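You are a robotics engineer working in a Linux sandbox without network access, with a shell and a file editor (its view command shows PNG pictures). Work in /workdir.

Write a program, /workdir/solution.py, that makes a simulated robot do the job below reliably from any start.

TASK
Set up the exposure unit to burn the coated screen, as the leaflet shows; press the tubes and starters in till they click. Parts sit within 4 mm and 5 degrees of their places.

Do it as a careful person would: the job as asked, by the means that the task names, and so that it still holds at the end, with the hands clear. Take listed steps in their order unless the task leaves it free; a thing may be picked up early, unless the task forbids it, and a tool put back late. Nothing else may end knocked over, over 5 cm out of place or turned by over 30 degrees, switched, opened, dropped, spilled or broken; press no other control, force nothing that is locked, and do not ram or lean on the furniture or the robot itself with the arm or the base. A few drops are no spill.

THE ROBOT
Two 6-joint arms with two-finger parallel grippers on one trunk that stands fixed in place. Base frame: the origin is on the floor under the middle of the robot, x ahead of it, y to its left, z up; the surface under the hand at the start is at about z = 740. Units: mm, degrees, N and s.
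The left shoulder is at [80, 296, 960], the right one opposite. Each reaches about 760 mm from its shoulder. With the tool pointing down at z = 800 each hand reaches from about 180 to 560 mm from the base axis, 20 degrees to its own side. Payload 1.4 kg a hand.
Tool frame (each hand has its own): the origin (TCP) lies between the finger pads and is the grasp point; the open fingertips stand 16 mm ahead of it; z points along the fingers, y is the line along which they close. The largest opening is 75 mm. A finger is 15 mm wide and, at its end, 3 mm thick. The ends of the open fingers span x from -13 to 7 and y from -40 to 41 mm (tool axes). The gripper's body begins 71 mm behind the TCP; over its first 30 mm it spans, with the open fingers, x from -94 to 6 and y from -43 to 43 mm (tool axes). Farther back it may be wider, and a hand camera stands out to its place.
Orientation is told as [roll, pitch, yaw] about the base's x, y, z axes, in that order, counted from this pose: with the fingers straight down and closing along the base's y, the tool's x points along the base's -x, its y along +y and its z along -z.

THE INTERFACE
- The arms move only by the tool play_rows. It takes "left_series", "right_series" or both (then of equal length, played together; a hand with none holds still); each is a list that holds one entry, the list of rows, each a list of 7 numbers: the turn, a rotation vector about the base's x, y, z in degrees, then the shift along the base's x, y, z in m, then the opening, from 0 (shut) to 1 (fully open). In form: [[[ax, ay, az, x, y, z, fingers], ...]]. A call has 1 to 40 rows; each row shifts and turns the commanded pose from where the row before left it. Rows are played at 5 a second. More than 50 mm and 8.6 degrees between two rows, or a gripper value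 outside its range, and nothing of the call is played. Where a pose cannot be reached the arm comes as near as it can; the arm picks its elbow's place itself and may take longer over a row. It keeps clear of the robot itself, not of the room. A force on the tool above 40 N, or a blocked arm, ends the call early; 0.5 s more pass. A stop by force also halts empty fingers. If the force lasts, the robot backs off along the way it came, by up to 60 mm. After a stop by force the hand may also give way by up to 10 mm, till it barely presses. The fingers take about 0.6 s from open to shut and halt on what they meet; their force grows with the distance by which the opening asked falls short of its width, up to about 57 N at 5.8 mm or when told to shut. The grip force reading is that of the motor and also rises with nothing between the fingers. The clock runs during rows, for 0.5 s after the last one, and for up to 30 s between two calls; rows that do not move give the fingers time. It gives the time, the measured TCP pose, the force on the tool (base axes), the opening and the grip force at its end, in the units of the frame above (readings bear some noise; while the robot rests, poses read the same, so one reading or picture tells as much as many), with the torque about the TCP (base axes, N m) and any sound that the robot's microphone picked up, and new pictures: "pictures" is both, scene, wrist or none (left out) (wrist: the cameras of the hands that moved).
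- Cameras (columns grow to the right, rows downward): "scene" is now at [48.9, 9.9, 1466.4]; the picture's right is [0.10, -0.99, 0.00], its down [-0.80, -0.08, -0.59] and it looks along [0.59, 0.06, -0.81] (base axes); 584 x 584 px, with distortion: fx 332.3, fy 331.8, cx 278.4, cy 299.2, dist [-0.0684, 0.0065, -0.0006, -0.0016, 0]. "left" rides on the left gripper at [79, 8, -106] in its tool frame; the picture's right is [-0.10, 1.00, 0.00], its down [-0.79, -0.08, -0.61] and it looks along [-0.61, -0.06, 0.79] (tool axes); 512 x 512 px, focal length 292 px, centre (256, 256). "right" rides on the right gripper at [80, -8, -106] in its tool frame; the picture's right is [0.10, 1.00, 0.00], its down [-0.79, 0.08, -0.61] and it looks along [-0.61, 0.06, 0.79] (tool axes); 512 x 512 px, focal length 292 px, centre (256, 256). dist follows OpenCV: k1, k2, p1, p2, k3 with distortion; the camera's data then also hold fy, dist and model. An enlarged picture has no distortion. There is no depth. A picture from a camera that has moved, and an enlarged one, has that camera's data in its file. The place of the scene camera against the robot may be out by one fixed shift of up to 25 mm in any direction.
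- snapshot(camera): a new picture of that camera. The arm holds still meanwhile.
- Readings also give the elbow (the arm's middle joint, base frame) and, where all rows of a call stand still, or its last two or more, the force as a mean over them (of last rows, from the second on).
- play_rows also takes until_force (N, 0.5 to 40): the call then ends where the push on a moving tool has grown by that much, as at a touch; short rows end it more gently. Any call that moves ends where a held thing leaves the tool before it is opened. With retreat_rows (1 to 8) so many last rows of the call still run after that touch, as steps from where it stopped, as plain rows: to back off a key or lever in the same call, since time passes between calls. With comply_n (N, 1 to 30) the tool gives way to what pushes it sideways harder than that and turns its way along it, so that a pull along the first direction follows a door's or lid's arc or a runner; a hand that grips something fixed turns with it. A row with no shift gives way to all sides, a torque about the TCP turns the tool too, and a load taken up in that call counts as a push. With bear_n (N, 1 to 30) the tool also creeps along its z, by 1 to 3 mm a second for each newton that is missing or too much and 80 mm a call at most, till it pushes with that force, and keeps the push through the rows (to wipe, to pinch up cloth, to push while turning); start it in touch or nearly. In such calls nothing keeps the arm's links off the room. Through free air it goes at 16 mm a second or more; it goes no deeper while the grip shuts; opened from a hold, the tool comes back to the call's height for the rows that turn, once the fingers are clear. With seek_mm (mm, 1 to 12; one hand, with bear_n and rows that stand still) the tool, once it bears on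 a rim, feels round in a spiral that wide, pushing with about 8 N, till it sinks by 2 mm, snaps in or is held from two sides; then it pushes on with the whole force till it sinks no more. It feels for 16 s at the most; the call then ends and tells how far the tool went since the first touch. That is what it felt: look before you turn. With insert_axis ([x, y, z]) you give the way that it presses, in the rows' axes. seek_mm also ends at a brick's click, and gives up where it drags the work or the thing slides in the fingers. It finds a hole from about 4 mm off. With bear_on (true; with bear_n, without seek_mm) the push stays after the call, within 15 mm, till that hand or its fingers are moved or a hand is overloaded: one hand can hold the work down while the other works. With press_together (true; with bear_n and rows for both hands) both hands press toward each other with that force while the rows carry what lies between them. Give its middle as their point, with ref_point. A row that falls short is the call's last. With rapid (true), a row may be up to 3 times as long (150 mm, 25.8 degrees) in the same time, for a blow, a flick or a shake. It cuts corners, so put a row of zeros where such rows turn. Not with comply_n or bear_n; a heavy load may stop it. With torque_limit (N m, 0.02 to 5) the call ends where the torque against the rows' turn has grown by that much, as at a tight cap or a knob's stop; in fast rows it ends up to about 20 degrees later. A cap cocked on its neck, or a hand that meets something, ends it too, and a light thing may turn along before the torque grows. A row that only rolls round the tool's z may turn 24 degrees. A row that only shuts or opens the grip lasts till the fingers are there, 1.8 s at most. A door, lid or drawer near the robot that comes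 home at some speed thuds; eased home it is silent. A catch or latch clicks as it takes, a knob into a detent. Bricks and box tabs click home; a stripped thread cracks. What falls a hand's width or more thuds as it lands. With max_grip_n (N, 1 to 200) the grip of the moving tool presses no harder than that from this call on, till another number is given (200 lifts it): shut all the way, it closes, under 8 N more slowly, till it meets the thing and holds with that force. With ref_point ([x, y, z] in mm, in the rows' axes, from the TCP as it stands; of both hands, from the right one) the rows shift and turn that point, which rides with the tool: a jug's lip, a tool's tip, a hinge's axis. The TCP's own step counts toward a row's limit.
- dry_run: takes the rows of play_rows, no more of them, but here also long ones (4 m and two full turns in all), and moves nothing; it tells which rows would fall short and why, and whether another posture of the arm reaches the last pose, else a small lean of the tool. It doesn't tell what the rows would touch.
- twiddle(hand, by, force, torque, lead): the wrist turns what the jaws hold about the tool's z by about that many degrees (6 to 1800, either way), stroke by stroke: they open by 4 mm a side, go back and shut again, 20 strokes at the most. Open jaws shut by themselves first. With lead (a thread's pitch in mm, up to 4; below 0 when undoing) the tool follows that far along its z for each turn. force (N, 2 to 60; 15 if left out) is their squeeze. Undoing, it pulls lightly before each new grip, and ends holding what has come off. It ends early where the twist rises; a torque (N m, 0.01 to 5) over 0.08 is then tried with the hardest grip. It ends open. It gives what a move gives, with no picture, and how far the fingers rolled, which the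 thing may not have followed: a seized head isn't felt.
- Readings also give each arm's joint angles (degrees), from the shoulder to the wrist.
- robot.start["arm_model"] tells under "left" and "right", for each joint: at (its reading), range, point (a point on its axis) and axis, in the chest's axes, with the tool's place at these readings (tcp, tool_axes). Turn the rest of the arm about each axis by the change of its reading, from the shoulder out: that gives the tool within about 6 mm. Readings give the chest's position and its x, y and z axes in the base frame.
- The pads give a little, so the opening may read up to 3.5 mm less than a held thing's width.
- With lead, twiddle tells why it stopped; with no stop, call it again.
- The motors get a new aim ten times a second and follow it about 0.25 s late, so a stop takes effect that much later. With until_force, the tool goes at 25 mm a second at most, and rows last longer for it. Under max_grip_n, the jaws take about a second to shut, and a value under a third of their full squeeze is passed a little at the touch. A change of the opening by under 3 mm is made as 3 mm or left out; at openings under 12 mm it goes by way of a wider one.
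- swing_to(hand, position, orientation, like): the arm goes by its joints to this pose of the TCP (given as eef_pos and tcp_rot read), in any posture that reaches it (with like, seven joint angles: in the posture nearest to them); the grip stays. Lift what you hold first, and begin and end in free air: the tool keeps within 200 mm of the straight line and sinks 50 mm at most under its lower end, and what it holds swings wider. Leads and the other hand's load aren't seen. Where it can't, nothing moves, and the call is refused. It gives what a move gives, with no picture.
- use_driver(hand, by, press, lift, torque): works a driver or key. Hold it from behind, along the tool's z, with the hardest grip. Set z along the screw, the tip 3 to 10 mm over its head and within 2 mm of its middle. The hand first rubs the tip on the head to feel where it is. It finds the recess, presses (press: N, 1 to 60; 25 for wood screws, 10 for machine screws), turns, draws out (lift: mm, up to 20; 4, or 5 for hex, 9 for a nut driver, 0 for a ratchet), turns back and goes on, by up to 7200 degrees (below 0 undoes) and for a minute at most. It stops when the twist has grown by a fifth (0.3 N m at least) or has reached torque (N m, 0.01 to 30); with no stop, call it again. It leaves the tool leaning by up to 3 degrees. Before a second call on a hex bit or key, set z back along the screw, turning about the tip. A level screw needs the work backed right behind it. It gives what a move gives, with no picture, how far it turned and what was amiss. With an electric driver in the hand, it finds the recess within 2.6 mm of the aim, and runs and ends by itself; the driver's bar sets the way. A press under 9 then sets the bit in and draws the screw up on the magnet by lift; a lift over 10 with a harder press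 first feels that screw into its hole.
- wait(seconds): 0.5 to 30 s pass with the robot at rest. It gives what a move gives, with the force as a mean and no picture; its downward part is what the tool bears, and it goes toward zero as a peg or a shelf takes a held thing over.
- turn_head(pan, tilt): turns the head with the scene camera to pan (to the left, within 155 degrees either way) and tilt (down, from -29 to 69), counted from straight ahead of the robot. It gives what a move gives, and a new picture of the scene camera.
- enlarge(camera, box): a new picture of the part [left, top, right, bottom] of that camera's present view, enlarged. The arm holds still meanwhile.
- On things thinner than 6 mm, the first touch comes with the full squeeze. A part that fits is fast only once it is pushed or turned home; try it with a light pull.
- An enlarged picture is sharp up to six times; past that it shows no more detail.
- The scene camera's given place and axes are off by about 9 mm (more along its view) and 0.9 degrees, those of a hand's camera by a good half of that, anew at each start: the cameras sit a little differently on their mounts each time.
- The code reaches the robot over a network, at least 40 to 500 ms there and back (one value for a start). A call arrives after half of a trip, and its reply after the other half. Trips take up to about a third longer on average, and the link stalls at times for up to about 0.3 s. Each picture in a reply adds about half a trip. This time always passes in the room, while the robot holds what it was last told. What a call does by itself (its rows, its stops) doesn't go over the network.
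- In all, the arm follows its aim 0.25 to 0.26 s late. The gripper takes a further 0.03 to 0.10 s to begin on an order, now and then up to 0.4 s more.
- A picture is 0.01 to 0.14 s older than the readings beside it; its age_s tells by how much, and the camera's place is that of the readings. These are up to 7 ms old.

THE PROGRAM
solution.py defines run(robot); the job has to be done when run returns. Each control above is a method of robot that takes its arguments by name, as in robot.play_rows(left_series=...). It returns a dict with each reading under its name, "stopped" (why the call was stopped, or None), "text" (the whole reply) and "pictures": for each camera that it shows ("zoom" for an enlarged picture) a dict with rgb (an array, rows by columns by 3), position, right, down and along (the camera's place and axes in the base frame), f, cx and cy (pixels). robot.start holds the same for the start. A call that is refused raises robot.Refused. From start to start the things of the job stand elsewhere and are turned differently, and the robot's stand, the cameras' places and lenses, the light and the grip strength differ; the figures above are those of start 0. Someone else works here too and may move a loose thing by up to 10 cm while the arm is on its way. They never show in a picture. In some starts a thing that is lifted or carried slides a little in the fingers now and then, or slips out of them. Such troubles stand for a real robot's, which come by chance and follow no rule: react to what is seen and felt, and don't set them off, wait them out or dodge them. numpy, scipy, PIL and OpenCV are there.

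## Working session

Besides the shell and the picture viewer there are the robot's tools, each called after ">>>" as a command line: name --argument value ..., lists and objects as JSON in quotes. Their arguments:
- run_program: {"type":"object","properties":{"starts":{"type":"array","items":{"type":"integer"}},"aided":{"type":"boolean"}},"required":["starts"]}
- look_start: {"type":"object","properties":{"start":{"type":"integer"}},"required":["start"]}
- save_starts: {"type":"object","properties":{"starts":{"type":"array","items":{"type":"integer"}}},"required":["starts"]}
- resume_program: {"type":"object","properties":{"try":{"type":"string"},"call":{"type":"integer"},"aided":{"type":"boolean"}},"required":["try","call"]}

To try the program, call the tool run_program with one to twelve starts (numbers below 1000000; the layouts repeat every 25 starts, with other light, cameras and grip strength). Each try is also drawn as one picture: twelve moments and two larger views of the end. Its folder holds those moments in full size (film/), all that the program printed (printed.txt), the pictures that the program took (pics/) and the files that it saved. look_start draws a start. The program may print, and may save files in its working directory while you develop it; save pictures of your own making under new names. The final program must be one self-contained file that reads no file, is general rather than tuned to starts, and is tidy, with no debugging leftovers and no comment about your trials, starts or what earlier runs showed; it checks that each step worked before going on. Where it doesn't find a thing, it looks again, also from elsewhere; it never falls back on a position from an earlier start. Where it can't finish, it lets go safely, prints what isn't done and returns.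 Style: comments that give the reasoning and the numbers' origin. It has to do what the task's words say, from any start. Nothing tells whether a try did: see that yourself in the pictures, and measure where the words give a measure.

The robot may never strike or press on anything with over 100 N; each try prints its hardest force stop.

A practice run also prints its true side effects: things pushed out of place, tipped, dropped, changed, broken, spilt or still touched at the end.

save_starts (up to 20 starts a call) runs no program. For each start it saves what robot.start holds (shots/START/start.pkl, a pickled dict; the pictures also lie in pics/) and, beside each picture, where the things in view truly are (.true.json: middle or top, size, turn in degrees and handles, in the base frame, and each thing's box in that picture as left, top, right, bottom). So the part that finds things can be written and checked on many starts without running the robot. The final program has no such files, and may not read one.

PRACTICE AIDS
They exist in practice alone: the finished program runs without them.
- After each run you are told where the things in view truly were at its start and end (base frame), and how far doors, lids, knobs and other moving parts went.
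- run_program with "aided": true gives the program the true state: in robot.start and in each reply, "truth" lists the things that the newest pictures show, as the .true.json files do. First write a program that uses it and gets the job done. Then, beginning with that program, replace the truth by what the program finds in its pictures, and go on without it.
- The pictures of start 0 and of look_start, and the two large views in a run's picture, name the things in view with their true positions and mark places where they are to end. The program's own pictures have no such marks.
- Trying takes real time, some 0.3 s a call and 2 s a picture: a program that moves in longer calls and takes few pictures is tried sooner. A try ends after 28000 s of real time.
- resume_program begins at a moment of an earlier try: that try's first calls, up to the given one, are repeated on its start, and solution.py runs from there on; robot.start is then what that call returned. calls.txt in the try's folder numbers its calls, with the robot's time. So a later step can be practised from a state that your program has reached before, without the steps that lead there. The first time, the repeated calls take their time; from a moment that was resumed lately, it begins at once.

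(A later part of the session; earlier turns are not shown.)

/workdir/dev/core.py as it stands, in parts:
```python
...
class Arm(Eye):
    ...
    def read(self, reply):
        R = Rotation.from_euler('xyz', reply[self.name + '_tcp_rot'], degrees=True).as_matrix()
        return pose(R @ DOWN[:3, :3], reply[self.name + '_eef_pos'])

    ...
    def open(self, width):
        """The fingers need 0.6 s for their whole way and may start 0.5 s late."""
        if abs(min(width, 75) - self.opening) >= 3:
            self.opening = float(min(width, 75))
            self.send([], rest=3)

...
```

```bash
cd /workdir && cat src/90_job.py
```

```text
# ------------------------------------------------------------------------------------------------
# The job.
# ------------------------------------------------------------------------------------------------

class Job:
    def __init__(self, robot):
        self.world = World(robot)
        self.pan = robot.start['head pan, tilt'][0]  # the head starts out facing the work
        self.troubles = Trouble, robot.Refused, np.linalg.LinAlgError
        self.seated = []  # the things that are in place, in the order of the steps
        self.chosen = None  # the thing that is on its way there
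        self.drags = 0
        self.leg = None  # from the moment a hand sets out for a thing until it has let go again

    def park(self, but=None):
        for arm in self.world.arms:
            if arm is not but and np.abs(arm.parked - arm.angles).max() > 10:
                travel(self.world, arm, arm.parked)

    def go(self, arm, T):
        self.park(but=arm)
        travel(self.world, arm, arm.angles_for(T)[0])

    def watch(self, arms, thing, *more):
        """Look at a thing from close by, and then from another side; tells each time whether it was seen."""
        middle = apply(thing.pose(), [thing.model.middle])[0]
        for arm, T in outlooks(self.world, arms, middle, 60 + thing.model.radius / 2):
            arm.open(75)
            self.go(arm, T)
            yield self.world.look(arm, *more, thing)[-1]

    def inspect(self, thing):
        thing.lost = thing.lost or not any(self.watch(self.world.arms, thing))

    def review(self):
        """A part that jams may lift or shift what lies under it. Such steps count as undone."""
        while self.seated and not self.seated[-1].clicked and not any(self.watch(self.world.arms, self.seated[-1])):
            top = self.seated.pop()
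            top.carrier, top.lost = None, True

    def overviews(self):
        """Overhead views: by the head at three angles, and then by the hands over the case and all the table."""
        world = self.world
        for pan, tilt in ((0, 58), (18, 64), (-18, 52)):
            self.park()
            yield world.head, world.overview(self.pan + pan, tilt)
        if not world.boards[0].lost:
            spots = [(world.case.pose()[:2, 3], 2)]
            spots += [((world.edge + x, y), 1) for x in (330, 130) for y in (0, -250, 250, -450, 450)]
            for spot, sides in spots:
                for arm, T in outlooks(world, world.arms, (*spot, TABLE), 190)[:sides]:
                    arm.open(75)
                    self.go(arm, T)
                    region = np.repeat(spot, 2) + (-170, 170, -170, 170)
                    yield arm, overhead([arm.picture(block(*region, TABLE, TABLE + 1))], arm.camera(), region)

    def search(self):
        """Find all that is lost, and make sure of each find from close by."""
        world, views = self.world, self.overviews()
        while (lost := world.lost()) and (view := next(views, None)):
            world.survey(*view)
            if world.case in lost and not world.case.lost:  # it is large and crisp, and so shows the arms' errors best
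                world.case.lost = not any([seen for arm in world.arms for seen in self.watch([arm], world.case)])
            for thing in sorted(set(lost) & set(world.things(world.case)), key=lambda thing: -thing.pose()[1, 3]):
                self.inspect(thing)
        if world.case.lost:
            raise Trouble('the case cannot be found')

    def grip(self, leg):
        """Close the fingers on a thing. Gives False if it no longer lies as the leg was planned for."""
        world, arm, thing, planned = self.world, leg.arm, leg.thing, leg.thing.pose()
        self.park(but=arm)
        self.leg = leg
        arm.open(leg.opening)
        self.go(arm, backed(planned @ leg.approach, HOVER))
        for distances in ((22,), (12, 5, 0)):
            if not world.look(arm, thing)[0]:
                raise Trouble(f'the {thing.kind.name} is not where it was')
            if displacement(thing.kind, thing.pose(), planned) > 5:
                self.let_go()
                return False
            for distance in distances:  # short steps, each of which makes up for the last one's miss
                arm.move(backed(thing.pose() @ leg.approach, distance))
        for _ in range(2):  # friction may hold the hand up, and at their very tips the fingers have no hold
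            if gap(arm.pose(), thing.pose() @ leg.approach)[2] > 1:
                arm.move(thing.pose() @ leg.approach)
        arm.shut(thing.kind.squeeze)
        if not -4.5 < arm.width - leg.width < 2:
            raise Trouble(f'the fingers missed the {thing.kind.name}')
        return True

    def lift(self):
        leg, arm, thing = self.leg, self.leg.arm, self.leg.thing
        leg.origin, leg.unladen = (arm.pose(), apply(thing.pose(), thing.model.corners)[:, 2].min()), arm.lag
        thing.put(thing.pose() @ leg.approach @ inv(leg.hold), spread(1.5, 1.5, 1.5, 2, 2, 2), arm)
        arm.held, thing.lifted = thing, True
        for height in (LIFT, LIFT + 10):  # the first move shows how far the arm sags under the load
            arm.move(shift(z=height) @ leg.origin[0])
        if leg.delicate:
            self.world.look(arm, thing)

    def let_go(self, T=None):
        """Open the fingers and draw back. A held thing is left at T."""
        arm = self.leg.arm
        if arm.held:
            arm.held.put(T, spread(2, 2, 2, 2, 2, 2))
        arm.held, start = None, arm.pose()
        arm.open(arm.opening or max(arm.width, self.leg.width) + GAPE)
        self.leg = None
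        for distance in (20, HOVER, HOVER, HOVER):  # until it is well clear, for the next move may go sideways
            if norm(gap(arm.pose(), backed(start, HOVER))[:3]) > 15:
                arm.move(backed(start, distance), free=distance > 20)

    def lower(self, support):
        """Bring the held thing down on its target, which may be a seat on a support."""
        world, leg, arm, thing, kind = self.world, self.leg, self.leg.arm, self.leg.thing, self.leg.thing.kind
        supports, entry = ([*dict.fromkeys((world.case, support))], kind.entry) if support else ([], 0)
        local = inv(support.pose()) @ leg.target if support else None

        def target(height=0):
            return shift(z=height) @ (support.pose() @ local if support else leg.target)

        def goal(height):
            return target(height) @ inv(thing.pose()) @ arm.pose()

        self.go(arm, goal(entry + LIFT))
        for _ in range(3):
            seen = world.look(arm, *supports, thing)[:-1] if leg.delicate else []
            arm.move(goal(entry + 13))
            if support and not any(seen + world.look(arm, *supports, thing)[:-1]):
                raise Trouble(f'the place for the {kind.name} cannot be seen')
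            points, room = hand_points(round(arm.width))
            if clearance(apply(goal(0), points), room, world.bodies(thing)) < -3 or strain(arm, goal(0)) == np.inf:
                raise Trouble(f'the {kind.name} has slid too far in the fingers')
            # Friction holds the arm back by some 3 mm either way, so it is lined up on the way down only.
            for height in entry + np.array([9, 5.5, 2.5]):
                arm.move(goal(height))
                if displacement(kind, thing.pose(), target(), (1, 1, 0)) < 1.3:
                    break
            for height in np.linspace(entry, -3, int(entry / 5) + 2):
                arm.move(goal(height), 10, free=False)
                if gap(arm.pose(), goal(height))[2] > 7:
                    break
            if support:
                self.feel(goal(0))
            if not support or self.press(goal(0)):
                arm.lag = leg.unladen  # else the arm would spring away as it opens
                arm.move(shift(z=-1) @ arm.pose(), 10, free=False)
                return self.let_go(target())
            arm.move(goal(entry + LIFT))
        raise Trouble(f'the {kind.name} does not go in')

    def feel(self, T):
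        """While the hand is held up above T, bear lightly on the thing and rub in widening circles, turning to and fro.

        The soft arm slides only what rubs very little, and friction takes up 3 mm of each circle.
        They end on opposite sides, so what the ends miss on average is how far the hand has crept.
        """
        arm, thing, lead = self.leg.arm, self.leg.thing, np.zeros(6)
        middle = apply(inv(arm.pose()) @ thing.pose(), [thing.model.middle])[0]
        circle = [np.array([np.cos(a), np.sin(a), 0, 0, 0, .5 * (not thing.kind.round)]) for a in np.radians(range(0, 360, 45))]
        for radius in (2, -2, 4, -4, 5, -5, 6, -6, 8, -8):
            miss = gap(T, arm.pose())
            if -miss[2] < thing.kind.home - 1 or thing.clicked:
                break
            lead += .4 * miss * LEVEL_STEP
            force = 1.3 if -miss[2] > thing.kind.entry - 3 else 2.5
            arm.send([arm.bearing(nudge(shift(z=-miss[2]) @ T, lead + radius * point), force, middle) for point in circle], 20)

    def press(self, T):
        """Tell whether the held thing is home; one that clicks is pressed harder and harder until it does."""
        arm, thing = self.leg.arm, self.leg.thing
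        if not thing.kind.clicks:
            miss = gap(T, arm.pose())
            return -miss[2] < thing.kind.home and norm(miss[:2]) < 6
        for force in (6, 9, 12, 16, 20, 24, 28, 32, 36):  # the robot would stop at 40 N
            if thing.clicked or force > 6 and gap(arm.pose(), T)[2] > 4:
                break
            with contextlib.suppress(Blocked):
                arm.push(T, force)
        with contextlib.suppress(Blocked):
            arm.push(T, 0)
        return thing.clicked

    def carry(self, leg, support):
        """Make one leg. Tells whether the thing has been heard or seen to be in its seat on the support."""
        world, arm, thing = self.world, leg.arm, leg.thing
        local = inv(support.pose()) @ leg.target
        if not self.grip(leg):
            return False
        self.lift()
        self.lower(support if leg.last else None)
        if not leg.last:
            if not world.look(arm, thing)[0]:
                self.inspect(thing)
            return False
        if thing.clicked:
            return True
        supports, seen = [*dict.fromkeys((world.case, support))], False
        for sight in itertools.chain([world.look(arm, *supports, thing)[-1]], self.watch(world.arms, thing, *supports)):
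            seen |= sight
            if sight and displacement(thing.kind, thing.pose(), support.pose() @ local) < 4:
                return True
        thing.lost = not seen
        raise Trouble(f'the {thing.kind.name} does not lie in its place')

    def slide(self, arm, way, force=0):
        """Slide something, bearing on it with that force. Each short step leans harder by what the last one fell short."""
        start, lead = arm.pose(), np.zeros(6)
        for part in np.minimum(1, np.arange(stride(way) / 8 + 4) * 8 / stride(way)):
            arm.send([arm.bearing(nudge(start, part * way + lead), force)], 8)
            lead += part * way - gap(arm.pose(), start) * LEVEL_STEP
        arm.move(arm.pose(), 8, free=False)

    def drag(self, leg):
        """Move the case by its wall."""
        arm, case = leg.arm, leg.thing
        if self.grip(leg):
            start, before = arm.pose(), case.pose()
            self.slide(arm, gap(leg.target @ inv(before) @ start, start) * LEVEL_STEP)
            case.put(nudge(before, gap(arm.pose() @ inv(start) @ before, before) * LEVEL_STEP), spread(8, 8, .1, .05, .05, 5))
            self.let_go()
            self.inspect(case)

    def rake(self, thing):
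        """Draw a thing nearer that no grip can bring to its place."""
        found = plan_rake(self.world, thing)
        if not found:  # it may have been misjudged, or be gone from there
            thing.doubt(thing.freedom())
            thing.lost = not any(list(self.watch(self.world.arms, thing)))
            raise Trouble(f'the {thing.kind.name} cannot be brought to its place')
        arm, touch, way = found
        arm.open(0)
        self.go(arm, shift(z=40) @ thing.pose() @ touch)
        for heights in ((20,), (12, 5, 0)):
            if not self.world.look(arm, thing)[0]:
                self.inspect(thing)
                raise Trouble(f'the {thing.kind.name} is not where it was')
            for height in heights:
                arm.move(shift(z=height) @ thing.pose() @ touch, free=height > 0)
        self.slide(arm, way, 3)
        arm.move(shift(z=40) @ arm.pose())
        thing.put(nudge(thing.pose(), .7 * way), spread(12, 12, 1, 1, 1, 12))
        self.inspect(thing)

    def empty_hand(self):
        """End a leg that went wrong. What is still loose in the fingers goes back to where it was taken from."""
        arm, thing = self.leg.arm, self.leg.thing
        arm.send([arm.aim(arm.angles)], rest=3)
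        if arm.held and not thing.clicked and self.leg.returns < 2:
            self.leg.returns += 1
            T, ground = self.leg.origin
            lowest = apply(T @ inv(arm.pose()) @ thing.pose(), thing.model.corners)[:, 2].min()
            T = shift(z=max(ground - lowest, 0)) @ T
            arm.move(shift(z=thing.kind.entry + LIFT) @ arm.pose(), free=False)
            self.go(arm, shift(z=LIFT) @ T)
            for height in (10, 4, -2):
                arm.move(shift(z=height) @ T, free=height > 5)
        self.let_go(thing.pose())

    def attempt(self, action, *arguments):
        """Repeat an action until it is done, setting things right after each trouble."""
        failures, suspects = 0, []
        for _ in range(20):
            try:
                if self.leg:
                    suspects = [self.leg.thing, self.world.case]
                    self.empty_hand()
                while suspects:
                    self.inspect(suspects.pop())
                    if not suspects:
                        self.review()
                if action(*arguments, failures):
                    return
            except self.troubles as trouble:
                print('Trying again:', trouble)
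                failures += 1
                if failures == 8:
                    break
        raise Trouble('it went wrong too often')

    def prepare(self, failures):
        """Find everything, and bring the case within easy reach."""
        self.search()
        leg = plan_drag(self.world) if failures < 3 and self.drags < 3 else None
        if leg:
            self.drags += 1
            self.drag(leg)
        return not leg

    def advance(self, failures):
        """Make one more leg toward the next step; tells whether that has completed it."""
        world, (kind, below, local) = self.world, STEPS[len(self.seated)]
        support = next(thing for thing in (world.case, *self.seated) if thing.kind is below)
        if not (self.chosen and self.chosen.clicked):
            self.search()
            if any(thing.lifted for thing in world.lost()):  # it may lie just where the next one is to go
                raise Trouble(f'the {kind.name} that was in the hand cannot be found')
            things = [thing for thing in world.things(*self.seated) if thing.kind is kind]
            if not things:
                raise Trouble(f'no {kind.name} can be found')
            legs = []
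            for group in ([thing for thing in things if thing.lifted], things):  # first what may lie in the others' way
                legs = legs or [leg for thing in group if (leg := plan(world, thing, support.pose() @ local))]
            if not legs:
                self.rake(things[failures % len(things)])
                return False
            leg = min(legs, key=lambda leg: leg.cost)
            self.chosen = leg.thing
            leg.thing.tried.append(leg.grip)
            seated = self.carry(leg, support)
            leg.thing.tried.clear()
            if not seated:
                return False
        self.chosen.put(support.pose() @ local, spread(1, 1, .2, .2, .2, .6), support)
        self.seated.append(self.chosen)
        self.chosen = None
        return True

    def work(self):
        for arm in self.world.arms:
            self.world.calibrate_camera(arm)
        self.attempt(self.prepare)
        while len(self.seated) < len(STEPS):
            self.attempt(self.advance)

    def rest(self, failures):
        self.park()
        return True


def run(robot):
    job = Job(robot)
    for action in (job.work, lambda: job.attempt(job.rest)):
        try:
            action()
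        except job.troubles as trouble:
            print('Giving up:', trouble)
    left = [kind.name for kind, _, _ in STEPS[len(job.seated):]]
    print('Not put in: ' + ', '.join(left) if left else 'The exposure unit is set up.')
```

```bash
cd /workdir && sed -n 650,692p runs/065_start88/log.txt | cut -c1-330; ls runs/065_start88 | head -40; cat dev/hooks.py | head -120
```

```text
    l c310 t591 at [530.6  85.1 786.1] lag [-3.2  4.6  0.8] [ 0.2 -0.3  0.2  1.1  0.2 -0.3] sp55 F [ 4. -1. -1.] w 19.6
    l c311 t593 at [531.   83.8 783.9] lag [-2.7  3.2 -5.9] [ 0.1  0.9 -0.5  0.8  0.1 -0.3] sp51 F [-3.  2.  1.] w 19.6
<< feel None
>> press . c311 18:19:35
    l c312 t594 at [531.   85.8 782.6] lag [-15.9   8.7 -22.1] [ 0.1  1.7  1.6  0.7 -0.  -0.3] sp53 F [ 2. -1.  9.] w 19.6
       push 6 miss [ 0.3 -0.9  0.2  0.  -0.7 -0.1]
    l c313 t595 at [531.1  86.2 782.8] lag [-25.6  12.2 -34. ] [ 0.1  3.1  1.6  2.1 -0.3 -0.2] sp54 F [ 6. -3.  8.] w 19.6
       push 9 miss [ 0.2 -1.3 -0.1  0.1 -0.4 -0.1]
    l c314 t596 at [529.6  84.2 781.9] lag [-34.   18.2 -44.3] [ 0.4  4.2  1.9  2.9 -0.8 -0.4] sp55 F [-6.  3. 12.] w 19.6
       push 12 miss [ 1.7  0.7  0.8 -0.1 -0.3 -0.1]
    l c315 t597 at [529.8  85.6 781.3] lag [-47.8  22.4 -58. ] [ 0.2  5.5  2.7  3.8 -0.9 -0.3] sp55 F [ 2. -1. 15.] w 19.6
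       push 16 miss [ 1.5 -0.7  1.4 -0.  -0.5 -0.1]
    l c316 t599 at [528.7  87.1 780.7] lag [-60.6  26.7 -70.8] [ 0.1  7.   3.3  4.6 -1.3 -0.1] sp55 F [-4.  2. 19.] w 19.6
       push 20 miss [ 2.6 -2.3  2.1 -0.3 -0.7 -0. ]
    l c317 t600 at [529.2  86.1 780.5] lag [-62.4  28.2 -71.7] [ 0.2  7.2  3.   5.3 -1.3 -0.1] sp56 F [-0. -1. 20.] w 19.6
    l c318 t601 at [528.4  87.3 780.1] lag [-74.7  32.4 -82.7] [ 0.1  8.4  4.1  5.5 -1.5 -0.1] sp55 F [-4.  0. 22.] w 19.6
       push 24 miss [ 2.8 -2.5  2.7 -0.3 -0.8 -0. ]
    l c319 t602 at [529.4  86.4 780.9] lag [-62.6  27.8 -72. ] [ 0.2  6.9  3.8  4.5 -1.4 -0.1] sp54 F [ 2. -1. 19.] w 19.6
    l c320 t603 at [526.2  88.2 777.7] lag [-87.2  37.6 -92. ] [ 0.2  9.4  5.3  5.7 -2.  -0.1] sp54 F [-3.  1. 26.] w 19.6
       push 28 miss [ 5.  -3.4  5.3 -0.8 -1.4 -0.1]
    l c321 t604 at [529.2  86.8 780.2] lag [-62.4  27.4 -71.3] [ 0.2  6.5  4.5  3.8 -1.4 -0.1] sp53 F [-6.  2. 21.] w 19.6
    l c322 t605 at [523.6  89.6 772.3] lag [-99.5  42.4 -97.3] [ 0.2 10.1  6.2  6.3 -2.3 -0.1] sp54 F [-0. -1. 28.] w 19.6 heard: snap
       push 32 miss [ 7.5 -4.9 10.9 -1.2 -2.3 -0. ]
    l c323 t607 at [566.4  64.  786.8] lag [-33.1  22.9  -1.5] [ 0.6 -7.7 14.6 -3.5  0.6  1.6] sp28 F [-20.   9. -14.] w 19.6
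       push 0 miss [-34.9  21.   -4.5   1.2   2.9   2.1]
<< press True
       home starter True [ 32.6 -26.1   4.7  -1.5  -2.7  -2.1]
    l c324 t609 at [583.7  47.6 770.5] lag [-16.3  15.   13.9] [  0.5 -17.   31.4 -16.1   0.7   1.8] sp1 F [-13.   4. -10.] w 19.6
       miss [-17.2  16.7  15.8  -0.8  -1.7   2.4]
>> let_go . c324 18:19:58
    l c325 t610 at [658.8  18.4 866.3] lag [-91.4  44.2 -81.9] [  0.2 -13.3  37.   -2.9  -0.7   1.3] sp0 F [ 0. -0. -1.] w 30.7
    l c326 t612 at [658.9  18.5 866.4] lag [-79.7  27.6 -77.8] [-0.7 -0.5 10.3 12.6 -1.5 -0.1] sp0 F [ 0. -0. -1.] w 30.7 left hand out of reach, approached as far as the arm can: row 1 (row 1: the arm is stretched; short by 12.0 mm and 2.0 degrees)
!! let_go Blocked('the left arm fell short') 
!! lower Blocked('the left arm fell short') 
!! carry Blocked('the left arm fell short') 
!! advance Blocked('the left arm fell short') 
>> advance 2 c326 18:20:00
<< advance True
CHECKPOINT 326
>> advance 0 c326 18:20:00
>> overviews c326 18:20:00
<< overviews .
>> carry Leg(right 16.2 last=False lean 0) case c326 18:20:05
calls.txt
ck_126.pkl
ck_154.pkl
ck_2.pkl
ck_214.pkl
ck_326.pkl
ck_469.pkl
ck_497.pkl
ck_525.pkl
ck_553.pkl
ck_583.pkl
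ck_610.pkl
ck_62.pkl
ck_658.pkl
ck_96.pkl
film
film.png
fits
log.txt
ov
pics
printed.txt
solution.py
"""debug hooks: logs to log.txt, overlays to ov/, checkpoints to ck_*.pkl"""
from dbg import *
import core,os,builtins,io,traceback
LOG=open('log.txt','w',buffering=1);os.makedirs('ov',exist_ok=True)
def log(*a): builtins.print(*a,file=LOG)
DUMP=('pad','film','screen','glass');N=[0];last={};CALLS=[0];DATA=[]
class Counted:
    def __init__(s,r): s._r=r;s.start=r.start;s.Refused=r.Refused
    def __getattr__(s,n):
        f=getattr(s._r,n)
        def g(**k):
            CALLS[0]+=1;r=f(**k);last['r']=r
            if r.get('truth'): last['truth']=r['truth']
            return r
        return g
_loc=core.locate
def loc(view,model,M,cov,others=(),starts=3):
    f=_loc(view,model,M,cov,others,starts);last.setdefault('fits',[]).append((view,model,M,f,others));return f
core.locate=loc
def sd(th):
    _,S=th.belief.expect(th.pose);return np.sqrt(np.diag(S@th.belief.P@S.T))
_m=World.measure
def measure(w,eye,view,thing,*a,**k):
    last['fits']=[];before=thing.pose();r=_m(w,eye,view,thing,*a,**k)
    view,model,M,f,others=max(last['fits'],key=lambda e:e[3].score);last.setdefault('drawn',[]).append((model,f.M,others,thing.kind.name,f.score));last['view']=view
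    if thing.kind.name in DUMP and r and eye.name!='scene':
        os.makedirs('fits',exist_ok=True);ok,png=cv2.imencode('.png',view.rgb)
        ident=lambda m:next((k for k,v in SHARED.items() if v is m),None) or ('hand',float(2*m.solids[0][2][:,1].min()+.6))
        pickle.dump(dict(png=png,f=view.f,centre=view.centre,given=view.given,M=f.M,score=f.score,held=isinstance(thing.carrier,Arm),others=[(ident(m),T) for m,T in others]),open(f'fits/{N[0]+1:03d}_{thing.kind.name}.pkl','wb'))
    log(f'  look{N[0]+1}',eye.name,thing.kind.name,r,'sc',[round(float(e[3].score),2) for e in last['fits']],'n',f.count,'innov',turn6(gap(f.M,M),eye.camera()),'moved',gap(thing.pose(),before).round(1))
    return r
World.measure=measure
_look=World.look
def look(w,*a,**k):
    last['drawn']=[];r=_look(w,*a,**k);N[0]+=1;D=last['drawn']
    Image.fromarray(draw(last['view'],[d[:3] for d in D],text=f'{N[0]} '+' '.join('%s %.2f'%(d[3][:4],d[4]) for d in D))).save(f'ov/{N[0]:03d}.jpg',quality=88)
    return r
def turn6(g,T): return np.r_[T[:3,:3]@g[:3],T[:3,:3]@g[3:]].round(1)
World.look=look
_cal=World.calibrate_camera
def cal(w,arm):
    last['fits']=[];r=_cal(w,arm);log('  fingers',arm.name,round(last['fits'][0][3].score,2),w.belief.x[arm.mount]);return r
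World.calibrate_camera=cal
_note=Arm.note
def note(arm,r):
    _note(arm,r)
    if 'r' not in last: return
    snd=[l for l in r['text'].splitlines() if not l.startswith(('t:','left_','right_','chest','head','left joints','right joints','stops so far'))]
    log('   ',arm.name[0],'c%d t%.0f'%(CALLS[0],r['t']),'at',arm.reading[:3,3].round(1),'lag',gap(arm.command,arm.reading)[:3].round(1),(inverse(arm.side,arm.command)[0]-arm.angles).round(1),'sp%.0f'%inverse(arm.side,arm.reading)[1],'F',arm.force.round(0),'w',arm.width,*snd)
Arm.note=note
_push=Arm.push
def push(arm,T,f):
    try: _push(arm,T,f)
    finally: log('       push',f,'miss',gap(T,arm.pose()).round(1))
Arm.push=push
_disp=core.displacement
def disp(*a):
    r=_disp(*a);log('       displacement %.1f'%r,*a[3:]);return r
core.displacement=disp
_find=World.find
def find(w,eye,top,kind,effort):
    L=[t for t in (w.case,w.leaflet,*w.parts) if t.kind is kind and t.lost];last['fits']=[];_find(w,eye,top,kind,effort)
    if L: log('  find',eye.name,kind.name,effort,[None if t.lost else t.pose()[:3,3].round() for t in L],[round(float(e[3].score),2) for e in last['fits']])
World.find=find
_survey=World.survey
def survey(w,eye,top):
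    _survey(w,eye,top);N[0]+=1;cam=inv(eye.camera(top));log('  survey picture',N[0])
    Image.fromarray(draw(top,[(t.model,cam@t.pose(),[]) for t in w.things()])).save(f'ov/{N[0]:03d}.jpg',quality=88)
World.survey=survey
_move=Arm.move
def move(arm,T,*a,**k):
    _move(arm,T,*a,**k);log('       miss',gap(T,arm.pose()).round(1))
Arm.move=move
def traced(cls,name):
    f=getattr(cls,name)
    def g(*a,**k):
        show=lambda v:v.kind.name if isinstance(v,Thing) else v.name if isinstance(v,(Eye,Kind)) else 'Leg(%s %.1f last=%s lean %.0f)'%(v.arm.name,v.cost,v.last,angle_between((v.target@v.hold)[:3,2],-Z)) if isinstance(v,Leg) else '%.1f'%v if isinstance(v,float) else str(v) if isinstance(v,(int,str,bool,np.bool_,type(None))) else '.'
        log('>>',name,*map(show,a[1:]),'c%d'%CALLS[0],time.strftime('%H:%M:%S'))
        try: r=f(*a,**k)
        except Exception as e: log('!!',name,repr(e),'' if isinstance(e,Trouble) else traceback.format_exc());raise
        log('<<',name,show(r));return r
    setattr(cls,name,g)
for n,f in list(vars(Job).items()):
    if callable(f) and n not in('__init__','go','park','watch','attempt','work','search'): traced(Job,n)
_press=Job.press
def press(job,T):
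    r=_press(job,T);th=job.leg.thing;P=th.pose();g=gap(P,T@inv(job.leg.arm.pose())@P);R=job.world.case.pose()[:3,:3].T
    log('       home',th.kind.name,r,np.r_[R@g[:3],R@g[3:]].round(1));return r
Job.press=press
_att=Job.attempt
def attempt(job,action,*a):
    if not job.leg: checkpoint(job)
    return _att(job,action,*a)
Job.attempt=attempt
NAMES=dict(glass='plate',film='positive')
def truth(robot,kind,near):
    r=robot.snapshot(camera='scene');C=[t for t in r.get('truth',[]) if t['name'].endswith(NAMES.get(kind.name,kind.name))]
    return min(C,key=lambda t:norm(np.array(t['centre'])-near)) if C else None
def snap(robot,cam,name,w=None,point=None,size=80):
    if point is None: im=robot.snapshot(camera=cam)['pictures'][cam]['rgb']
    else: im=w.head.picture(np.array([point]),size).rgb
    N[0]+=1;Image.fromarray((255*(im/255.)**.75).astype(np.uint8)).save(f'ov/{N[0]:03d}.jpg',quality=88);log('  pic',N[0],name)
SHARED={k:v for k,v in vars(core).items() if isinstance(v,Kind)};SHARED.update({k+'.model':v.model for k,v in list(SHARED.items())})
def checkpoint(job,base=0):
    class P(pickle.Pickler):
        def persistent_id(s,o): return 'robot' if isinstance(o,Counted) else 'troubles' if o is job.troubles else next((k for k,v in SHARED.items() if v is o),None) if isinstance(o,(Kind,Model)) else None
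    P(open(f'ck_{CALLS[0]}.pkl','wb')).dump(job);log('CHECKPOINT',CALLS[0])
def restore(robot,path):
    class U(pickle.Unpickler):
        def persistent_load(s,k): return robot if k=='robot' else (Trouble,robot.Refused,np.linalg.LinAlgError) if k=='troubles' else SHARED[k]
    CALLS[0]=int(path.split('_')[-1][:-4]);return U(open(path,'rb')).load()

def resume(robot,path):
    robot=Counted(robot);job=restore(robot,path)
    try:
        if not job.seated: job.attempt(job.prepare)
        while len(job.seated)<len(STEPS): job.attempt(job.advance)
    except Trouble as t: print('Giving up',t)
    job.attempt(job.rest);print('seated',len(job.seated))
```

```bash
cd /workdir && sed -n 318,330p runs/065_start88/calls.txt | cut -c1-600; cat runs/065_start88/printed.txt; grep -h "blocked" runs/06[45]_*/log.txt | cut -c1-330 | head; cat tools/pushes.py
```

```text
318 600.7 s play_rows
319 601.9 s play_rows
320 603.0 s play_rows
321 604.0 s play_rows
322 605.1 s play_rows
323 606.9 s play_rows
324 608.8 s play_rows
325 610.5 s play_rows
326 611.5 s play_rows
327 622.0 s play_rows
328 623.0 s play_rows
329 624.1 s play_rows
330 629.6 s play_rows
Trying again: the starter is not where it was
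Trying again: the left arm fell short
Trying again: the place for the starter cannot be seen
The exposure unit is set up.
    r c353 t622 at [556.2  10.9 788.7] lag [ -92.2  -50.1 -107. ] [ 0.2  8.5  4.3 11.1  3.8  0.2] sp41 F [ 0. -0. -0.] w 20.0 stopped in row 1 (right hand): the arm was blocked; the commanded pose is now the measured one
    r c355 t625 at [555.3  12.3 787.1] lag [-111.   -63.5 -121. ] [ 0.1  9.3  6.8 11.7  4.2  0.1] sp38 F [-3. -2.  1.] w 20.0 heard: snap stopped in row 1 (right hand): the arm was blocked; the commanded pose is now the measured one
    l c245 t376 at [553.8  74.8 787.9] lag [-117.4   40.5 -118.1] [-0.1 10.8  5.8 10.3 -8.1  0.6] sp56 F [2. 0. 2.] w 20.0 heard: snap stopped in row 1 (left hand): the arm was blocked; the commanded pose is now the measured one
    l c458 t871 at [602.7  85.3 780.4] lag [ -96.1   38.5 -104.7] [ 0.2  8.4  4.6 10.  -1.3 -0.1] sp39 F [ 0. -0.  2.] w 20.0 stopped in row 1 (left hand): the arm was blocked; the commanded pose is now the measured one
    l c460 t874 at [602.7  85.7 779.9] lag [-117.5   46.2 -119.6] [ 0.1 10.2  4.9 12.6 -1.6  0. ] sp40 F [-1.  0.  2.] w 20.0 stopped in row 1 (left hand): the arm was blocked; the commanded pose is now the measured one
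    l c462 t877 at [602.3  85.3 778.6] lag [-139.    54.8 -131.8] [ 0.1 10.9  7.8 12.8 -1.7  0. ] sp37 F [-4.  2.  3.] w 20.0 heard: snap stopped in row 1 (left hand): the arm was blocked; the commanded pose is now the measured one
import sys,re,numpy as np
R=[]
for f in sys.argv[1:]:
    L=open(f+'/log.txt').read().splitlines();inp=False;lean=None
    for i,l in enumerate(L):
        if l.startswith('>> carry'): lean=l[l.index('('):l.index(')')+1]
        if l.startswith('>> press'): inp=True
        if l.startswith(('<< press','!! press')): inp=False
        if inp and ' lag ' in l:
            lag=np.array(re.findall(r'-?\d+\.\d*',l[l.index('lag'):l.index(' F ')]),float)
            F=l[l.index(' F ')+3:l.index(' w ')]
            R.append((np.linalg.norm(lag[:3]),np.linalg.norm(lag[3:]),'STOP'*('stopped' in l),'SNAP'*('snap' in l),f[-10:],l.split()[1],lean,F,L[i+1].split()[1]))
R.sort()
for r in R[-60:]: print('%.0f %.1f'%r[:2],*r[2:])
```

```bash
cd /workdir && cat > tools/eases.py <<'E'
import sys,re,numpy as np
R=[]
for f in sys.argv[1:]:
    try: L=open(f+'/log.txt').read().splitlines()
    except Exception: continue
    for i,l in enumerate(L):
        if l.startswith('       push 0 '):
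            prev=[k for k in range(i-1,max(i-8,0),-1) if ' lag ' in L[k]]
            if len(prev)<2: continue
            a,b=L[prev[1]],L[prev[0]]
            lag=np.array(re.findall(r'-?\d+\.\d*',a[a.index('lag'):a.index(' F ')]),float)
            R.append((np.linalg.norm(lag[:3]),f[-12:],a.split()[1],'STOP'*('stopped' in a),'SNAP'*('snap' in a),a[a.index(' F ')+3:a.index(' w ')],'->',b[b.index(' F ')+3:b.index(' w ')],'STOP'*('stopped' in b),l.strip()))
R.sort()
print(len(R))
for r in R[-70:]: print('%.0f'%r[0],*r[1:])
E
python tools/eases.py runs/05[5-9]_* runs/06*_*
```

```text
84
39 /065_start76 c153  SNAP [ 2.  2. 10.] -> [-6. -8. -0.]  push 0 miss [-0.4 -0.6 -0.1  0.1  0.3 -0.3]
42 /065_start75 c120  SNAP [-1. -2.  7.] -> [-1. -2.  0.]  push 0 miss [-0.7 -0.9 -0.3 -0.2  0.1  0.1]
44 /065_start87 c269  SNAP [ 1. -1. 14.] -> [-1. -1. -0.]  push 0 miss [ 0.7  1.1  0.7  0.4 -0.   0. ]
47 /065_start75 c147  SNAP [-6. -4.  7.] -> [-7. -6.  0.]  push 0 miss [-1.2  1.8  0.9 -0.1  0.1  0.2]
49 /065_start82 c130  SNAP [-2. -0. 20.] -> [-6. -1. -1.]  push 0 miss [-0.2  0.6 -0.2  0.1 -0.4  0.1]
50 /065_start78 c274  SNAP [ 1. -2. 11.] -> [ 3. -2. -2.]  push 0 miss [-0.1 -0.2  0.3  0.5  0.1  0.1]
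51 /065_start75 c200  SNAP [ 2. -2. 22.] -> [ 0. -1. -1.]  push 0 miss [ 0.1 -0.2  0.2  0.1 -0.1 -0.2]
52 /065_start82 c162  SNAP [ 3.  1. 20.] -> [8. 4. 0.]  push 0 miss [-0.1 -1.1 -0.1  0.2  0.1 -0.1]
54 /065_start81 c152  SNAP [ 2.  1. 16.] -> [ 8.  7. -0.]  push 0 miss [-0.8 -0.2 -0.2 -0.5  0.1 -0.1]
55 /062_start65 c120  SNAP [ 1.  0. 12.] -> [-6. -4.  2.]  push 0 miss [ 1.5 -1.4  0.4 -0.6 -0.4 -0.2]
56 /065_start83 c323  SNAP [ 2.  2. 14.] -> [-1.  0. -2.]  push 0 miss [-1.   0.2  0.4 -0.4  0.2 -0. ]
57 /065_start81 c120  SNAP [-4. -2. 18.] -> [ 2. -1.  0.]  push 0 miss [ 2.1 -1.7  0.4 -0.3  0.3 -0.3]
57 /065_start84 c105  SNAP [ 1.  0. 12.] -> [ 1.  2. -2.]  push 0 miss [-0.4 -1.5 -0.3 -0.1  0.3  0.1]
58 /065_start82 c196  SNAP [-5. -2. 20.] -> [-8. -5. -2.]  push 0 miss [ 0.8 -2.3 -0.1  0.4 -0.  -0. ]
59 /062_start70 c89  SNAP [ 1.  2. 20.] -> [-1. -3.  2.]  push 0 miss [ 1.  -0.7 -0.5  0.2  0.   0.1]
59 /065_start83 c140  SNAP [-1.  1. 20.] -> [-2. -1.  1.]  push 0 miss [-0.9 -1.5  1.3 -0.2 -0.3 -0.2]
60 /065_start87 c211  SNAP [ 4. -2. 19.] -> [-5.  2. -1.]  push 0 miss [ 1.7  0.7  1.2  0.2 -0.6 -0.2]
60 /065_start80 c258  SNAP [ 3.  2. 24.] -> [3. 3. 2.]  push 0 miss [-0.1  0.9  0.4 -0.2 -0.5  0. ]
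61 /065_start84 c134  SNAP [ 2.  1. 12.] -> [-9. -6.  2.]  push 0 miss [-0.8 -0.1  0.2 -0.1  0.1  0.2]
63 /062_start70 c121  SNAP [-0. -0. 23.] -> [-5. -4. -1.]  push 0 miss [ 1.1 -1.1 -0.4 -0.1  0.  -0.1]
64 /065_start81 c306  SNAP [ 6.  4. 12.] -> [-2. -2. -1.]  push 0 miss [ 0.6 -0.5 -0.6 -0.1  0.3 -0.2]
64 /065_start75 c93  SNAP [-5. -7.  8.] -> [-8. -9.  1.]  push 0 miss [-1.9  0.2  0.5  0.4 -0.1  0.2]
67 /065_start79 c90  SNAP [ 1.  3. 17.] -> [ 2.  5. -1.]  push 0 miss [-0.9  0.1 -0.9 -0.1 -0.   0.1]
68 /065_start79 c278  SNAP [-1.  1. 24.] -> [-0. -2. -3.]  push 0 miss [-0.3 -0.3  0.5  0.2 -0.   0.3]
70 /065_start78 c378  SNAP [ 4.  3. 16.] -> [7. 5. 0.]  push 0 miss [ 0.2 -0.1 -0.4 -0.2 -0.1  0.3]
71 /065_start88 c121  SNAP [ 2.  2. 14.] -> [-4. -4.  0.]  push 0 miss [-0.5 -0.7  0.4 -0.   0.1  0.1]
73 /065_start80 c119  SNAP [-3. -1. 20.] -> [4. 4. 1.]  push 0 miss [-0.1 -0.9 -0.3  0.1 -0.1 -0. ]
73 /062_start65 c228  SNAP [-0.  0. 19.] -> [-2. -2. -1.]  push 0 miss [ 0.7 -1.3 -0.1 -0.1 -0.2  0. ]
73 /065_start87 c323  SNAP [ 4. -2.  9.] -> [-5.  1.  4.]  push 0 miss [-0.2  0.4  0.4  0.4  0.1 -0.3]
73 /065_start77 c209  SNAP [-1.  0. 20.] -> [ 9. -5.  0.]  push 0 miss [-0.4 -0.4  0.4  0.5 -0.2  0.2]
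75 /065_start84 c444  SNAP [-3.  1. 19.] -> [ 8. -5.  1.]  push 0 miss [ 0.5  1.6  0.8 -0.1  0.1  0.1]
75 /065_start83 c247  SNAP [-0.  1. 21.] -> [2. 1. 1.]  push 0 miss [ 1.2 -1.8  0.5  0.2  0.3 -0.6]
75 /065_start84 c165  SNAP [ 2.  1. 20.] -> [ 2.  1. -1.]  push 0 miss [ 0.1 -0.8 -0.2 -0.2  0.1 -0.2]
75 /065_start80 c150  SNAP [ 2. -1. 19.] -> [-8. -4.  1.]  push 0 miss [-0.4  0.2  0.5 -0.1  0.  -0. ]
76 /065_start76 c90  SNAP [ 3.  1. 24.] -> [-9. -7.  1.]  push 0 miss [ 0.8 -1.1  0.6  0.1 -0.3  0. ]
76 /065_start82 c325  SNAP [-7. -2. 16.] -> [8. 3. 0.]  push 0 miss [-0.3  1.2 -0.2 -0.   0.6  0. ]
77 /065_start78 c224  SNAP [-1.  0. 19.] -> [-4. -3.  3.]  push 0 miss [ 0.5  0.2  0.3 -0.2 -0.1 -0. ]
77 /065_start87 c155  SNAP [-4. -5. 12.] -> [-8. -8.  2.]  push 0 miss [-2.4  0.9  0.6  0.5 -0.4  0.3]
78 /065_start76 c123  SNAP [-3. -4. 18.] -> [-2. -2.  2.]  push 0 miss [ 0.8 -0.7  1.4 -0.5  1.  -0.2]
79 /065_start79 c354  SNAP [ 1.  3. 23.] -> [ 2.  3. -0.]  push 0 miss [-1.1  0.3  0.9  0.4 -0.2 -0.1]
81 /065_start75 c355  SNAP [ 3.  2. 21.] -> [-2. -2. -3.]  push 0 miss [ 1.7 -0.3 -0.8 -0.3 -0.1 -0. ]
83 /065_start81 c185  SNAP [ 1.  1. 19.] -> [ 1. -0. -2.]  push 0 miss [ 0.4 -1.  -1.1  0.   0.3 -0.1]
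83 /065_start75 c280  SNAP [ 1. -0. 27.] -> [-4.  4. -3.]  push 0 miss [ 1.3  1.1  0.6 -0.  -0.6 -0. ]
83 /065_start80 c205  SNAP [ 0.  0. 28.] -> [-1. -2. -2.]  push 0 miss [ 0.2  1.1 -0.1  0.  -0.7  0.2]
83 /065_start83 c173  SNAP [ 4.  5. 13.] -> [-9. -7.  0.]  push 0 miss [-1.   0.1  0.6 -0.3 -0.4 -0.2]
85 /065_start83 c399  SNAP [-1. -1. 24.] -> [-8. -9.  0.]  push 0 miss [ 0.5 -1.1  0.4  1.1  0.1 -0. ]
88 /065_start88 c91  SNAP [ 3.  4. 18.] -> [ 1.  0. -1.]  push 0 miss [-0.9 -0.   0.1 -0.4  0.3  0.1]
91 /065_start84 c348  SNAP [ 4. -2. 20.] -> [ 4. -4.  0.]  push 0 miss [-0.   0.5  1.5 -0.3  0.1  0.4]
95 /065_start78 c327  SNAP [ 0. -2. 18.] -> [-4.  2.  3.]  push 0 miss [ 2.   2.3  0.6  0.1 -0.5  0.1]
98 /065_start80 c88  SNAP [ 2.  2. 20.] -> [1. 2. 1.]  push 0 miss [-1.7  1.  -1.  -0.3  0.4  0.2]
98 /065_start78 c136  SNAP [-1. -0. 17.] -> [-6.  2.  0.]  push 0 miss [ 0.1  0.1  1.5  0.2 -0.  -0.2]
100 /065_start83 c105   [ 1.  2. 19.] -> [ 6.  9. -2.]  push 0 miss [-0.5 -1.4 -0.8 -0.7  0.3  0. ]
101 /062_start65 c315   [ 4.  2. 22.] -> [-8. -5.  0.]  push 0 miss [ 0.3  0.9 -1.4  0.3  0.1  0. ]
102 /065_start77 c91   [-1.  0. 23.] -> [-11.   3.   3.]  push 0 miss [-1.6  1.2  1.8  0.2 -0.8 -0.5]
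102 /065_start76 c256  SNAP [ 0. -1. 15.] -> [-2. -2. -1.]  push 0 miss [-0.2 -0.  -1.1  0.2 -0.1  0.7]
103 /065_start79 c435  SNAP [ 1.  2. 24.] -> [-4. -3.  2.]  push 0 miss [-0.8  0.5  1.6  0.1 -0.2  0.2]
106 /065_start76 c205   [ 2.  1. 19.] -> [-5. -2. -1.]  push 0 miss [-1.1  1.1 -0.2 -0.   0.2  0.3]
108 /065_start79 c170   [ 2.  3. 22.] -> [-10. -10.   0.]  push 0 miss [-0.2 -0.7  0.7 -0.1 -0.1 -0.2]
108 /065_start82 c404   [-1.  0. 19.] -> [-10.  -6.   2.]  push 0 miss [ 1.1 -2.1 -0.1 -0.3  0.3  0.1]
116 /065_start81 c253  SNAP [ 1.  0. 29.] -> [-8. -3.  0.]  push 0 miss [-1.4  2.   0.9 -0.1 -0.1  0. ]
120 /065_start82 c254  SNAP [ 1. -1. 26.] -> [ 9.  2. -2.]  push 0 miss [ 0.2 -1.2 -0.2  0.7 -0.2  0.1]
125 /065_start81 c385  SNAP [ 0.  2. 22.] -> [ 3. -1. -2.]  push 0 miss [ 0.2  1.5 -0.6 -0.2  0.3 -0.2]
139 /065_start88 c209  SNAP [-5.  2. 22.] -> [-5.  1.  2.]  push 0 miss [-0.8 -1.6  0.2 -0.3 -0.6  0.1]
142 /065_start87 c409  SNAP [ 5. -2. 25.] -> [-10.   3.   2.]  push 0 miss [-0.1  1.2  1.3  0.2  0.2 -0.1]
145 /065_start88 c322  SNAP [-0. -1. 28.] -> [-20.   9. -14.]  push 0 miss [-34.9  21.   -4.5   1.2   2.9   2.1]
152 /065_start87 c491  SNAP [-1. -2. 28.] -> [-1. -1. -0.]  push 0 miss [-0.4  2.2  0.6  0.3 -0.2  0.2]
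171 /065_start84 c245 STOP SNAP [2. 0. 2.] -> [-1.  0.  4.]  push 0 miss [-0.4  0.8  0.5 -0.   0.3  0.1]
175 /062_start65 c426 STOP SNAP [-2. -0.  3.] -> [-3. -2.  3.]  push 0 miss [ 0.9  1.2  0.9  0.1 -0.1 -0.1]
176 /065_start76 c355 STOP SNAP [-3. -2.  1.] -> [4. 3. 2.]  push 0 miss [-0.2 -0.3 -0.5  0.2 -0.2  0.1]
199 /065_start88 c462 STOP SNAP [-4.  2.  3.] -> [0. 0. 2.]  push 0 miss [-0.2 -1.3  0.8 -0.1 -0.3  0.2]
```

```bash
cd /workdir && cat > solution.py <<'E'
import numpy as np
def run(robot):
    print(robot.start['text'])
    for i in range(2):
        r=robot.play_rows(left_series=[[[0,0,0,0,0,0,0]]])
        print('--- zero');print(r['text'])
    for i in range(3):
        r=robot.play_rows(left_series=[[[0,0,0,.015,-.007,.015,0]]])
        print('--- step');print(r['text'])
E
```

```text
(no output)
```

>>> resume_program --try "065_start88" --call 322

```text
start 88: the program ran to its end; ended at 612 s after 5 calls; force stops 0; side effects: uv starter is still touched; picture: runs/066_start88/film.png
truly, at the start (base frame, mm): exposure case middle [457.0, 68.0, 772.0], turned 8.0 degrees; glass plate middle [660.0, 413.0, 764.0], turned 76.0 degrees; film positive middle [568.0, -237.0, 755.0], turned -85.0 degrees; coated screen middle [409.0, 501.0, 759.0], turned -105.0 degrees; pressure pad middle [692.0, -381.0, 771.0], turned -13.0 degrees; steel weight middle [449.0, 252.0, 767.0], turned 150.0 degrees; steel weight middle [383.0, 192.0, 757.0], turned 175.0 degrees; lamp tube middle [369.0, -250.0, 761.0], turned -89.0 degrees; lamp starter middle [477.0, -392.0, 759.0], turned 172.0 degrees; lamp tube middle [417.0, -250.0, 761.0], turned -89.0 degrees; lamp starter middle [354.0, -421.0, 759.0], turned -120.0 degrees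; lamp tube middle [465.0, -249.0, 761.0], turned -89.0 degrees; lamp starter middle [523.0, -401.0, 759.0], turned 66.0 degrees; lamp board middle [511.0, -314.0, 750.0], turned -89.0 degrees; folded teal t-shirt middle [555.0, -679.0, 792.0], turned -90.0 degrees; folded teal t-shirt middle [562.0, -673.0, 771.0], turned -89.0 degrees
truly, at the end (base frame, mm): exposure case middle [463.0, 64.0, 772.0], turned 5.0 degrees; glass plate middle [660.0, 413.0, 764.0], turned 76.0 degrees; film positive middle [568.0, -237.0, 755.0], turned -85.0 degrees; coated screen middle [409.0, 501.0, 759.0], turned -105.0 degrees; pressure pad middle [692.0, -381.0, 771.0], turned -13.0 degrees; steel weight middle [449.0, 252.0, 767.0], turned 150.0 degrees; steel weight middle [383.0, 192.0, 757.0], turned 175.0 degrees; lamp tube middle [439.0, 63.0, 768.0], turned -175.0 degrees; lamp starter middle [541.0, 71.0, 770.0], turned 174.0 degrees; lamp tube middle [443.0, 19.0, 768.0], turned -175.0 degrees; lamp starter middle [545.0, 27.0, 770.0], turned -142.0 degrees; lamp tube middle [436.0, 108.0, 768.0], turned -176.0 degrees; lamp starter middle [522.0, -401.0, 759.0], turned 20.0 degrees; exposure leaflet middle [831.0, 42.0, 873.0], turned -85.0 degrees; glass board middle [522.0, 381.0, 744.0], turned -90.0 degrees; lamp board middle [511.0, -314.0, 750.0], turned -89.0 degrees
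0.0001, 0.0, 1.0]]
head pan, tilt: [5.9, 58.0]
--- step
t: 609.3
left_eef_pos: [532.1, 83.5, 783.9]
left_tcp_rot: [2.5, -18.3, 5.5]
left_force: [-6.0, 3.1, -0.3]
left_ft_torque: [-0.51, -0.34, 0.04]
left_width: 20.0
left_grasp_force: 35.9
left_joint angles: [25.9, 61.0, 0.0, 56.7, 47.8, 101.6, 30.3]
left_elbow: [286.0, 189.9, 1087.9]
right_eef_pos: [300.6, -386.7, 1203.6]
right_tcp_rot: [0.1, -45.1, -19.9]
right_force: [0.4, -0.1, 0.7]
right_ft_torque: [0.03, 0.04, 0.02]
right_width: 30.7
right_grasp_force: 0.0
right_joint angles: [-19.9, -15.3, 0.0, 70.3, 79.9, 89.9, 0.0]
right_elbow: [12.9, -283.0, 1214.9]
left joints allow a turn about the tool's z of: [150.0, -90.0]
chest position: [0.0, 0.2, 960.2]
chest axes: [[1.0, 0.0, 0.0001], [0.0, 1.0, -0.0001], [-0.0001, 0.0001, 1.0]]
head pan, tilt: [5.9, 58.0]
--- step
t: 610.3
left_eef_pos: [532.6, 81.6, 785.0]
left_tcp_rot: [4.1, -14.4, 5.0]
left_force: [-13.1, 8.4, -2.1]
left_ft_torque: [-0.77, -0.32, 0.03]
left_width: 20.4
left_grasp_force: 38.0
left_joint angles: [25.8, 67.6, 0.0, 43.3, 58.8, 100.9, 30.4]
left_elbow: [298.1, 185.1, 1061.0]
right_eef_pos: [300.6, -386.7, 1203.6]
right_tcp_rot: [0.1, -45.1, -19.9]
right_force: [-0.1, 0.1, 0.3]
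right_ft_torque: [0.0, -0.01, 0.02]
right_width: 30.7
right_grasp_force: 0.0
right_joint angles: [-19.9, -15.3, 0.0, 70.3, 79.9, 89.9, 0.0]
right_elbow: [12.9, -283.0, 1214.9]
left joints allow a turn about the tool's z of: [150.0, -90.0]
chest position: [0.0, 0.2, 960.2]
chest axes: [[1.0, 0.0, 0.0], [0.0, 1.0, -0.0001], [0.0, 0.0001, 1.0]]
head pan, tilt: [5.9, 58.0]
--- step
t: 611.8
left_eef_pos: [534.4, 77.0, 784.3]
left_tcp_rot: [4.7, -11.1, 4.4]
left_force: [-5.4, 2.3, -3.6]
left_ft_torque: [-0.57, -0.08, 0.09]
left_width: 20.7
left_grasp_force: 35.0
left_joint angles: [25.9, 80.5, 0.0, 17.5, 74.8, 99.6, 30.1]
left_elbow: [312.1, 177.8, 1004.1]
left hand out of reach, approached as far as the arm can: row 1 (row 1: the arm can't take that pose from this posture; short by 3.0 mm and 0.0 degrees)
right_eef_pos: [300.6, -386.7, 1203.6]
right_tcp_rot: [0.1, -45.1, -19.9]
right_force: [0.6, -0.9, 0.0]
right_ft_torque: [0.0, 0.02, -0.02]
right_width: 30.7
right_grasp_force: 0.0
right_joint angles: [-19.9, -15.3, 0.0, 70.3, 79.9, 89.9, 0.0]
right_elbow: [12.9, -283.0, 1214.9]
left joints allow a turn about the tool's z of: [0.0, -90.0]
chest position: [0.0, 0.2, 960.2]
chest axes: [[1.0, 0.0, 0.0], [0.0, 1.0, -0.0001], [0.0, 0.0001, 1.0]]
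head pan, tilt: [5.9, 58.0]
```

```bash
cd /workdir && grep -v "^right\|^chest\|^head" runs/066_start88/printed.txt | head -60; cat runs/066_start88/calls.txt | tail -9
```

```text
t: 605.1
left_eef_pos: [523.7, 89.4, 772.0]
left_tcp_rot: [2.4, -19.9, 5.0]
left_force: [-0.2, -0.6, 28.1]
left_ft_torque: [-0.17, -0.41, 0.03]
left_width: 19.6
left_grasp_force: 38.9
left_joint angles: [26.0, 57.5, 0.0, 66.5, 39.9, 102.2, 29.6]
left_elbow: [277.9, 194.0, 1102.0]
left joints allow a turn about the tool's z of: [150.0, -90.0]
heard: snap
--- zero
t: 606.7
left_eef_pos: [531.4, 84.9, 782.2]
left_tcp_rot: [1.2, -21.7, 5.5]
left_force: [-0.2, 0.0, 3.4]
left_mean force: [0.34, -0.25, 2.91]
left_ft_torque: [-0.17, -0.17, 0.01]
left_width: 19.6
left_grasp_force: 38.7
left_joint angles: [26.1, 56.7, 0.0, 66.0, 39.2, 102.2, 29.8]
left_elbow: [275.9, 193.9, 1105.1]
left joints allow a turn about the tool's z of: [150.0, -90.0]
--- zero
t: 607.8
left_eef_pos: [531.4, 84.9, 782.2]
left_tcp_rot: [1.2, -21.7, 5.5]
left_force: [-0.1, -0.5, 2.9]
left_mean force: [0.35, 0.04, 2.59]
left_ft_torque: [-0.17, -0.14, 0.01]
left_width: 19.6
left_grasp_force: 38.6
left_joint angles: [26.1, 56.7, 0.0, 66.0, 39.2, 102.2, 29.8]
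left_elbow: [275.9, 193.9, 1105.1]
left joints allow a turn about the tool's z of: [150.0, -90.0]
--- step
t: 609.3
left_eef_pos: [532.1, 83.5, 783.9]
left_tcp_rot: [2.5, -18.3, 5.5]
left_force: [-6.0, 3.1, -0.3]
left_ft_torque: [-0.51, -0.34, 0.04]
left_width: 20.0
left_grasp_force: 35.9
left_joint angles: [25.9, 61.0, 0.0, 56.7, 47.8, 101.6, 30.3]
left_elbow: [286.0, 189.9, 1087.9]
left joints allow a turn about the tool's z of: [150.0, -90.0]
--- step
t: 610.3
left_eef_pos: [532.6, 81.6, 785.0]
left_tcp_rot: [4.1, -14.4, 5.0]
left_force: [-13.1, 8.4, -2.1]
left_ft_torque: [-0.77, -0.32, 0.03]
left_width: 20.4
left_grasp_force: 38.0
left_joint angles: [25.8, 67.6, 0.0, 43.3, 58.8, 100.9, 30.4]
left_elbow: [298.1, 185.1, 1061.0]
left joints allow a turn about the tool's z of: [150.0, -90.0]
--- step
t: 611.8
left_eef_pos: [534.4, 77.0, 784.3]
319 601.9 s play_rows
320 603.0 s play_rows
321 604.0 s play_rows
322 605.1 s play_rows
323 606.7 s play_rows
324 607.8 s play_rows
325 609.3 s play_rows
326 610.3 s play_rows
327 611.8 s play_rows
```

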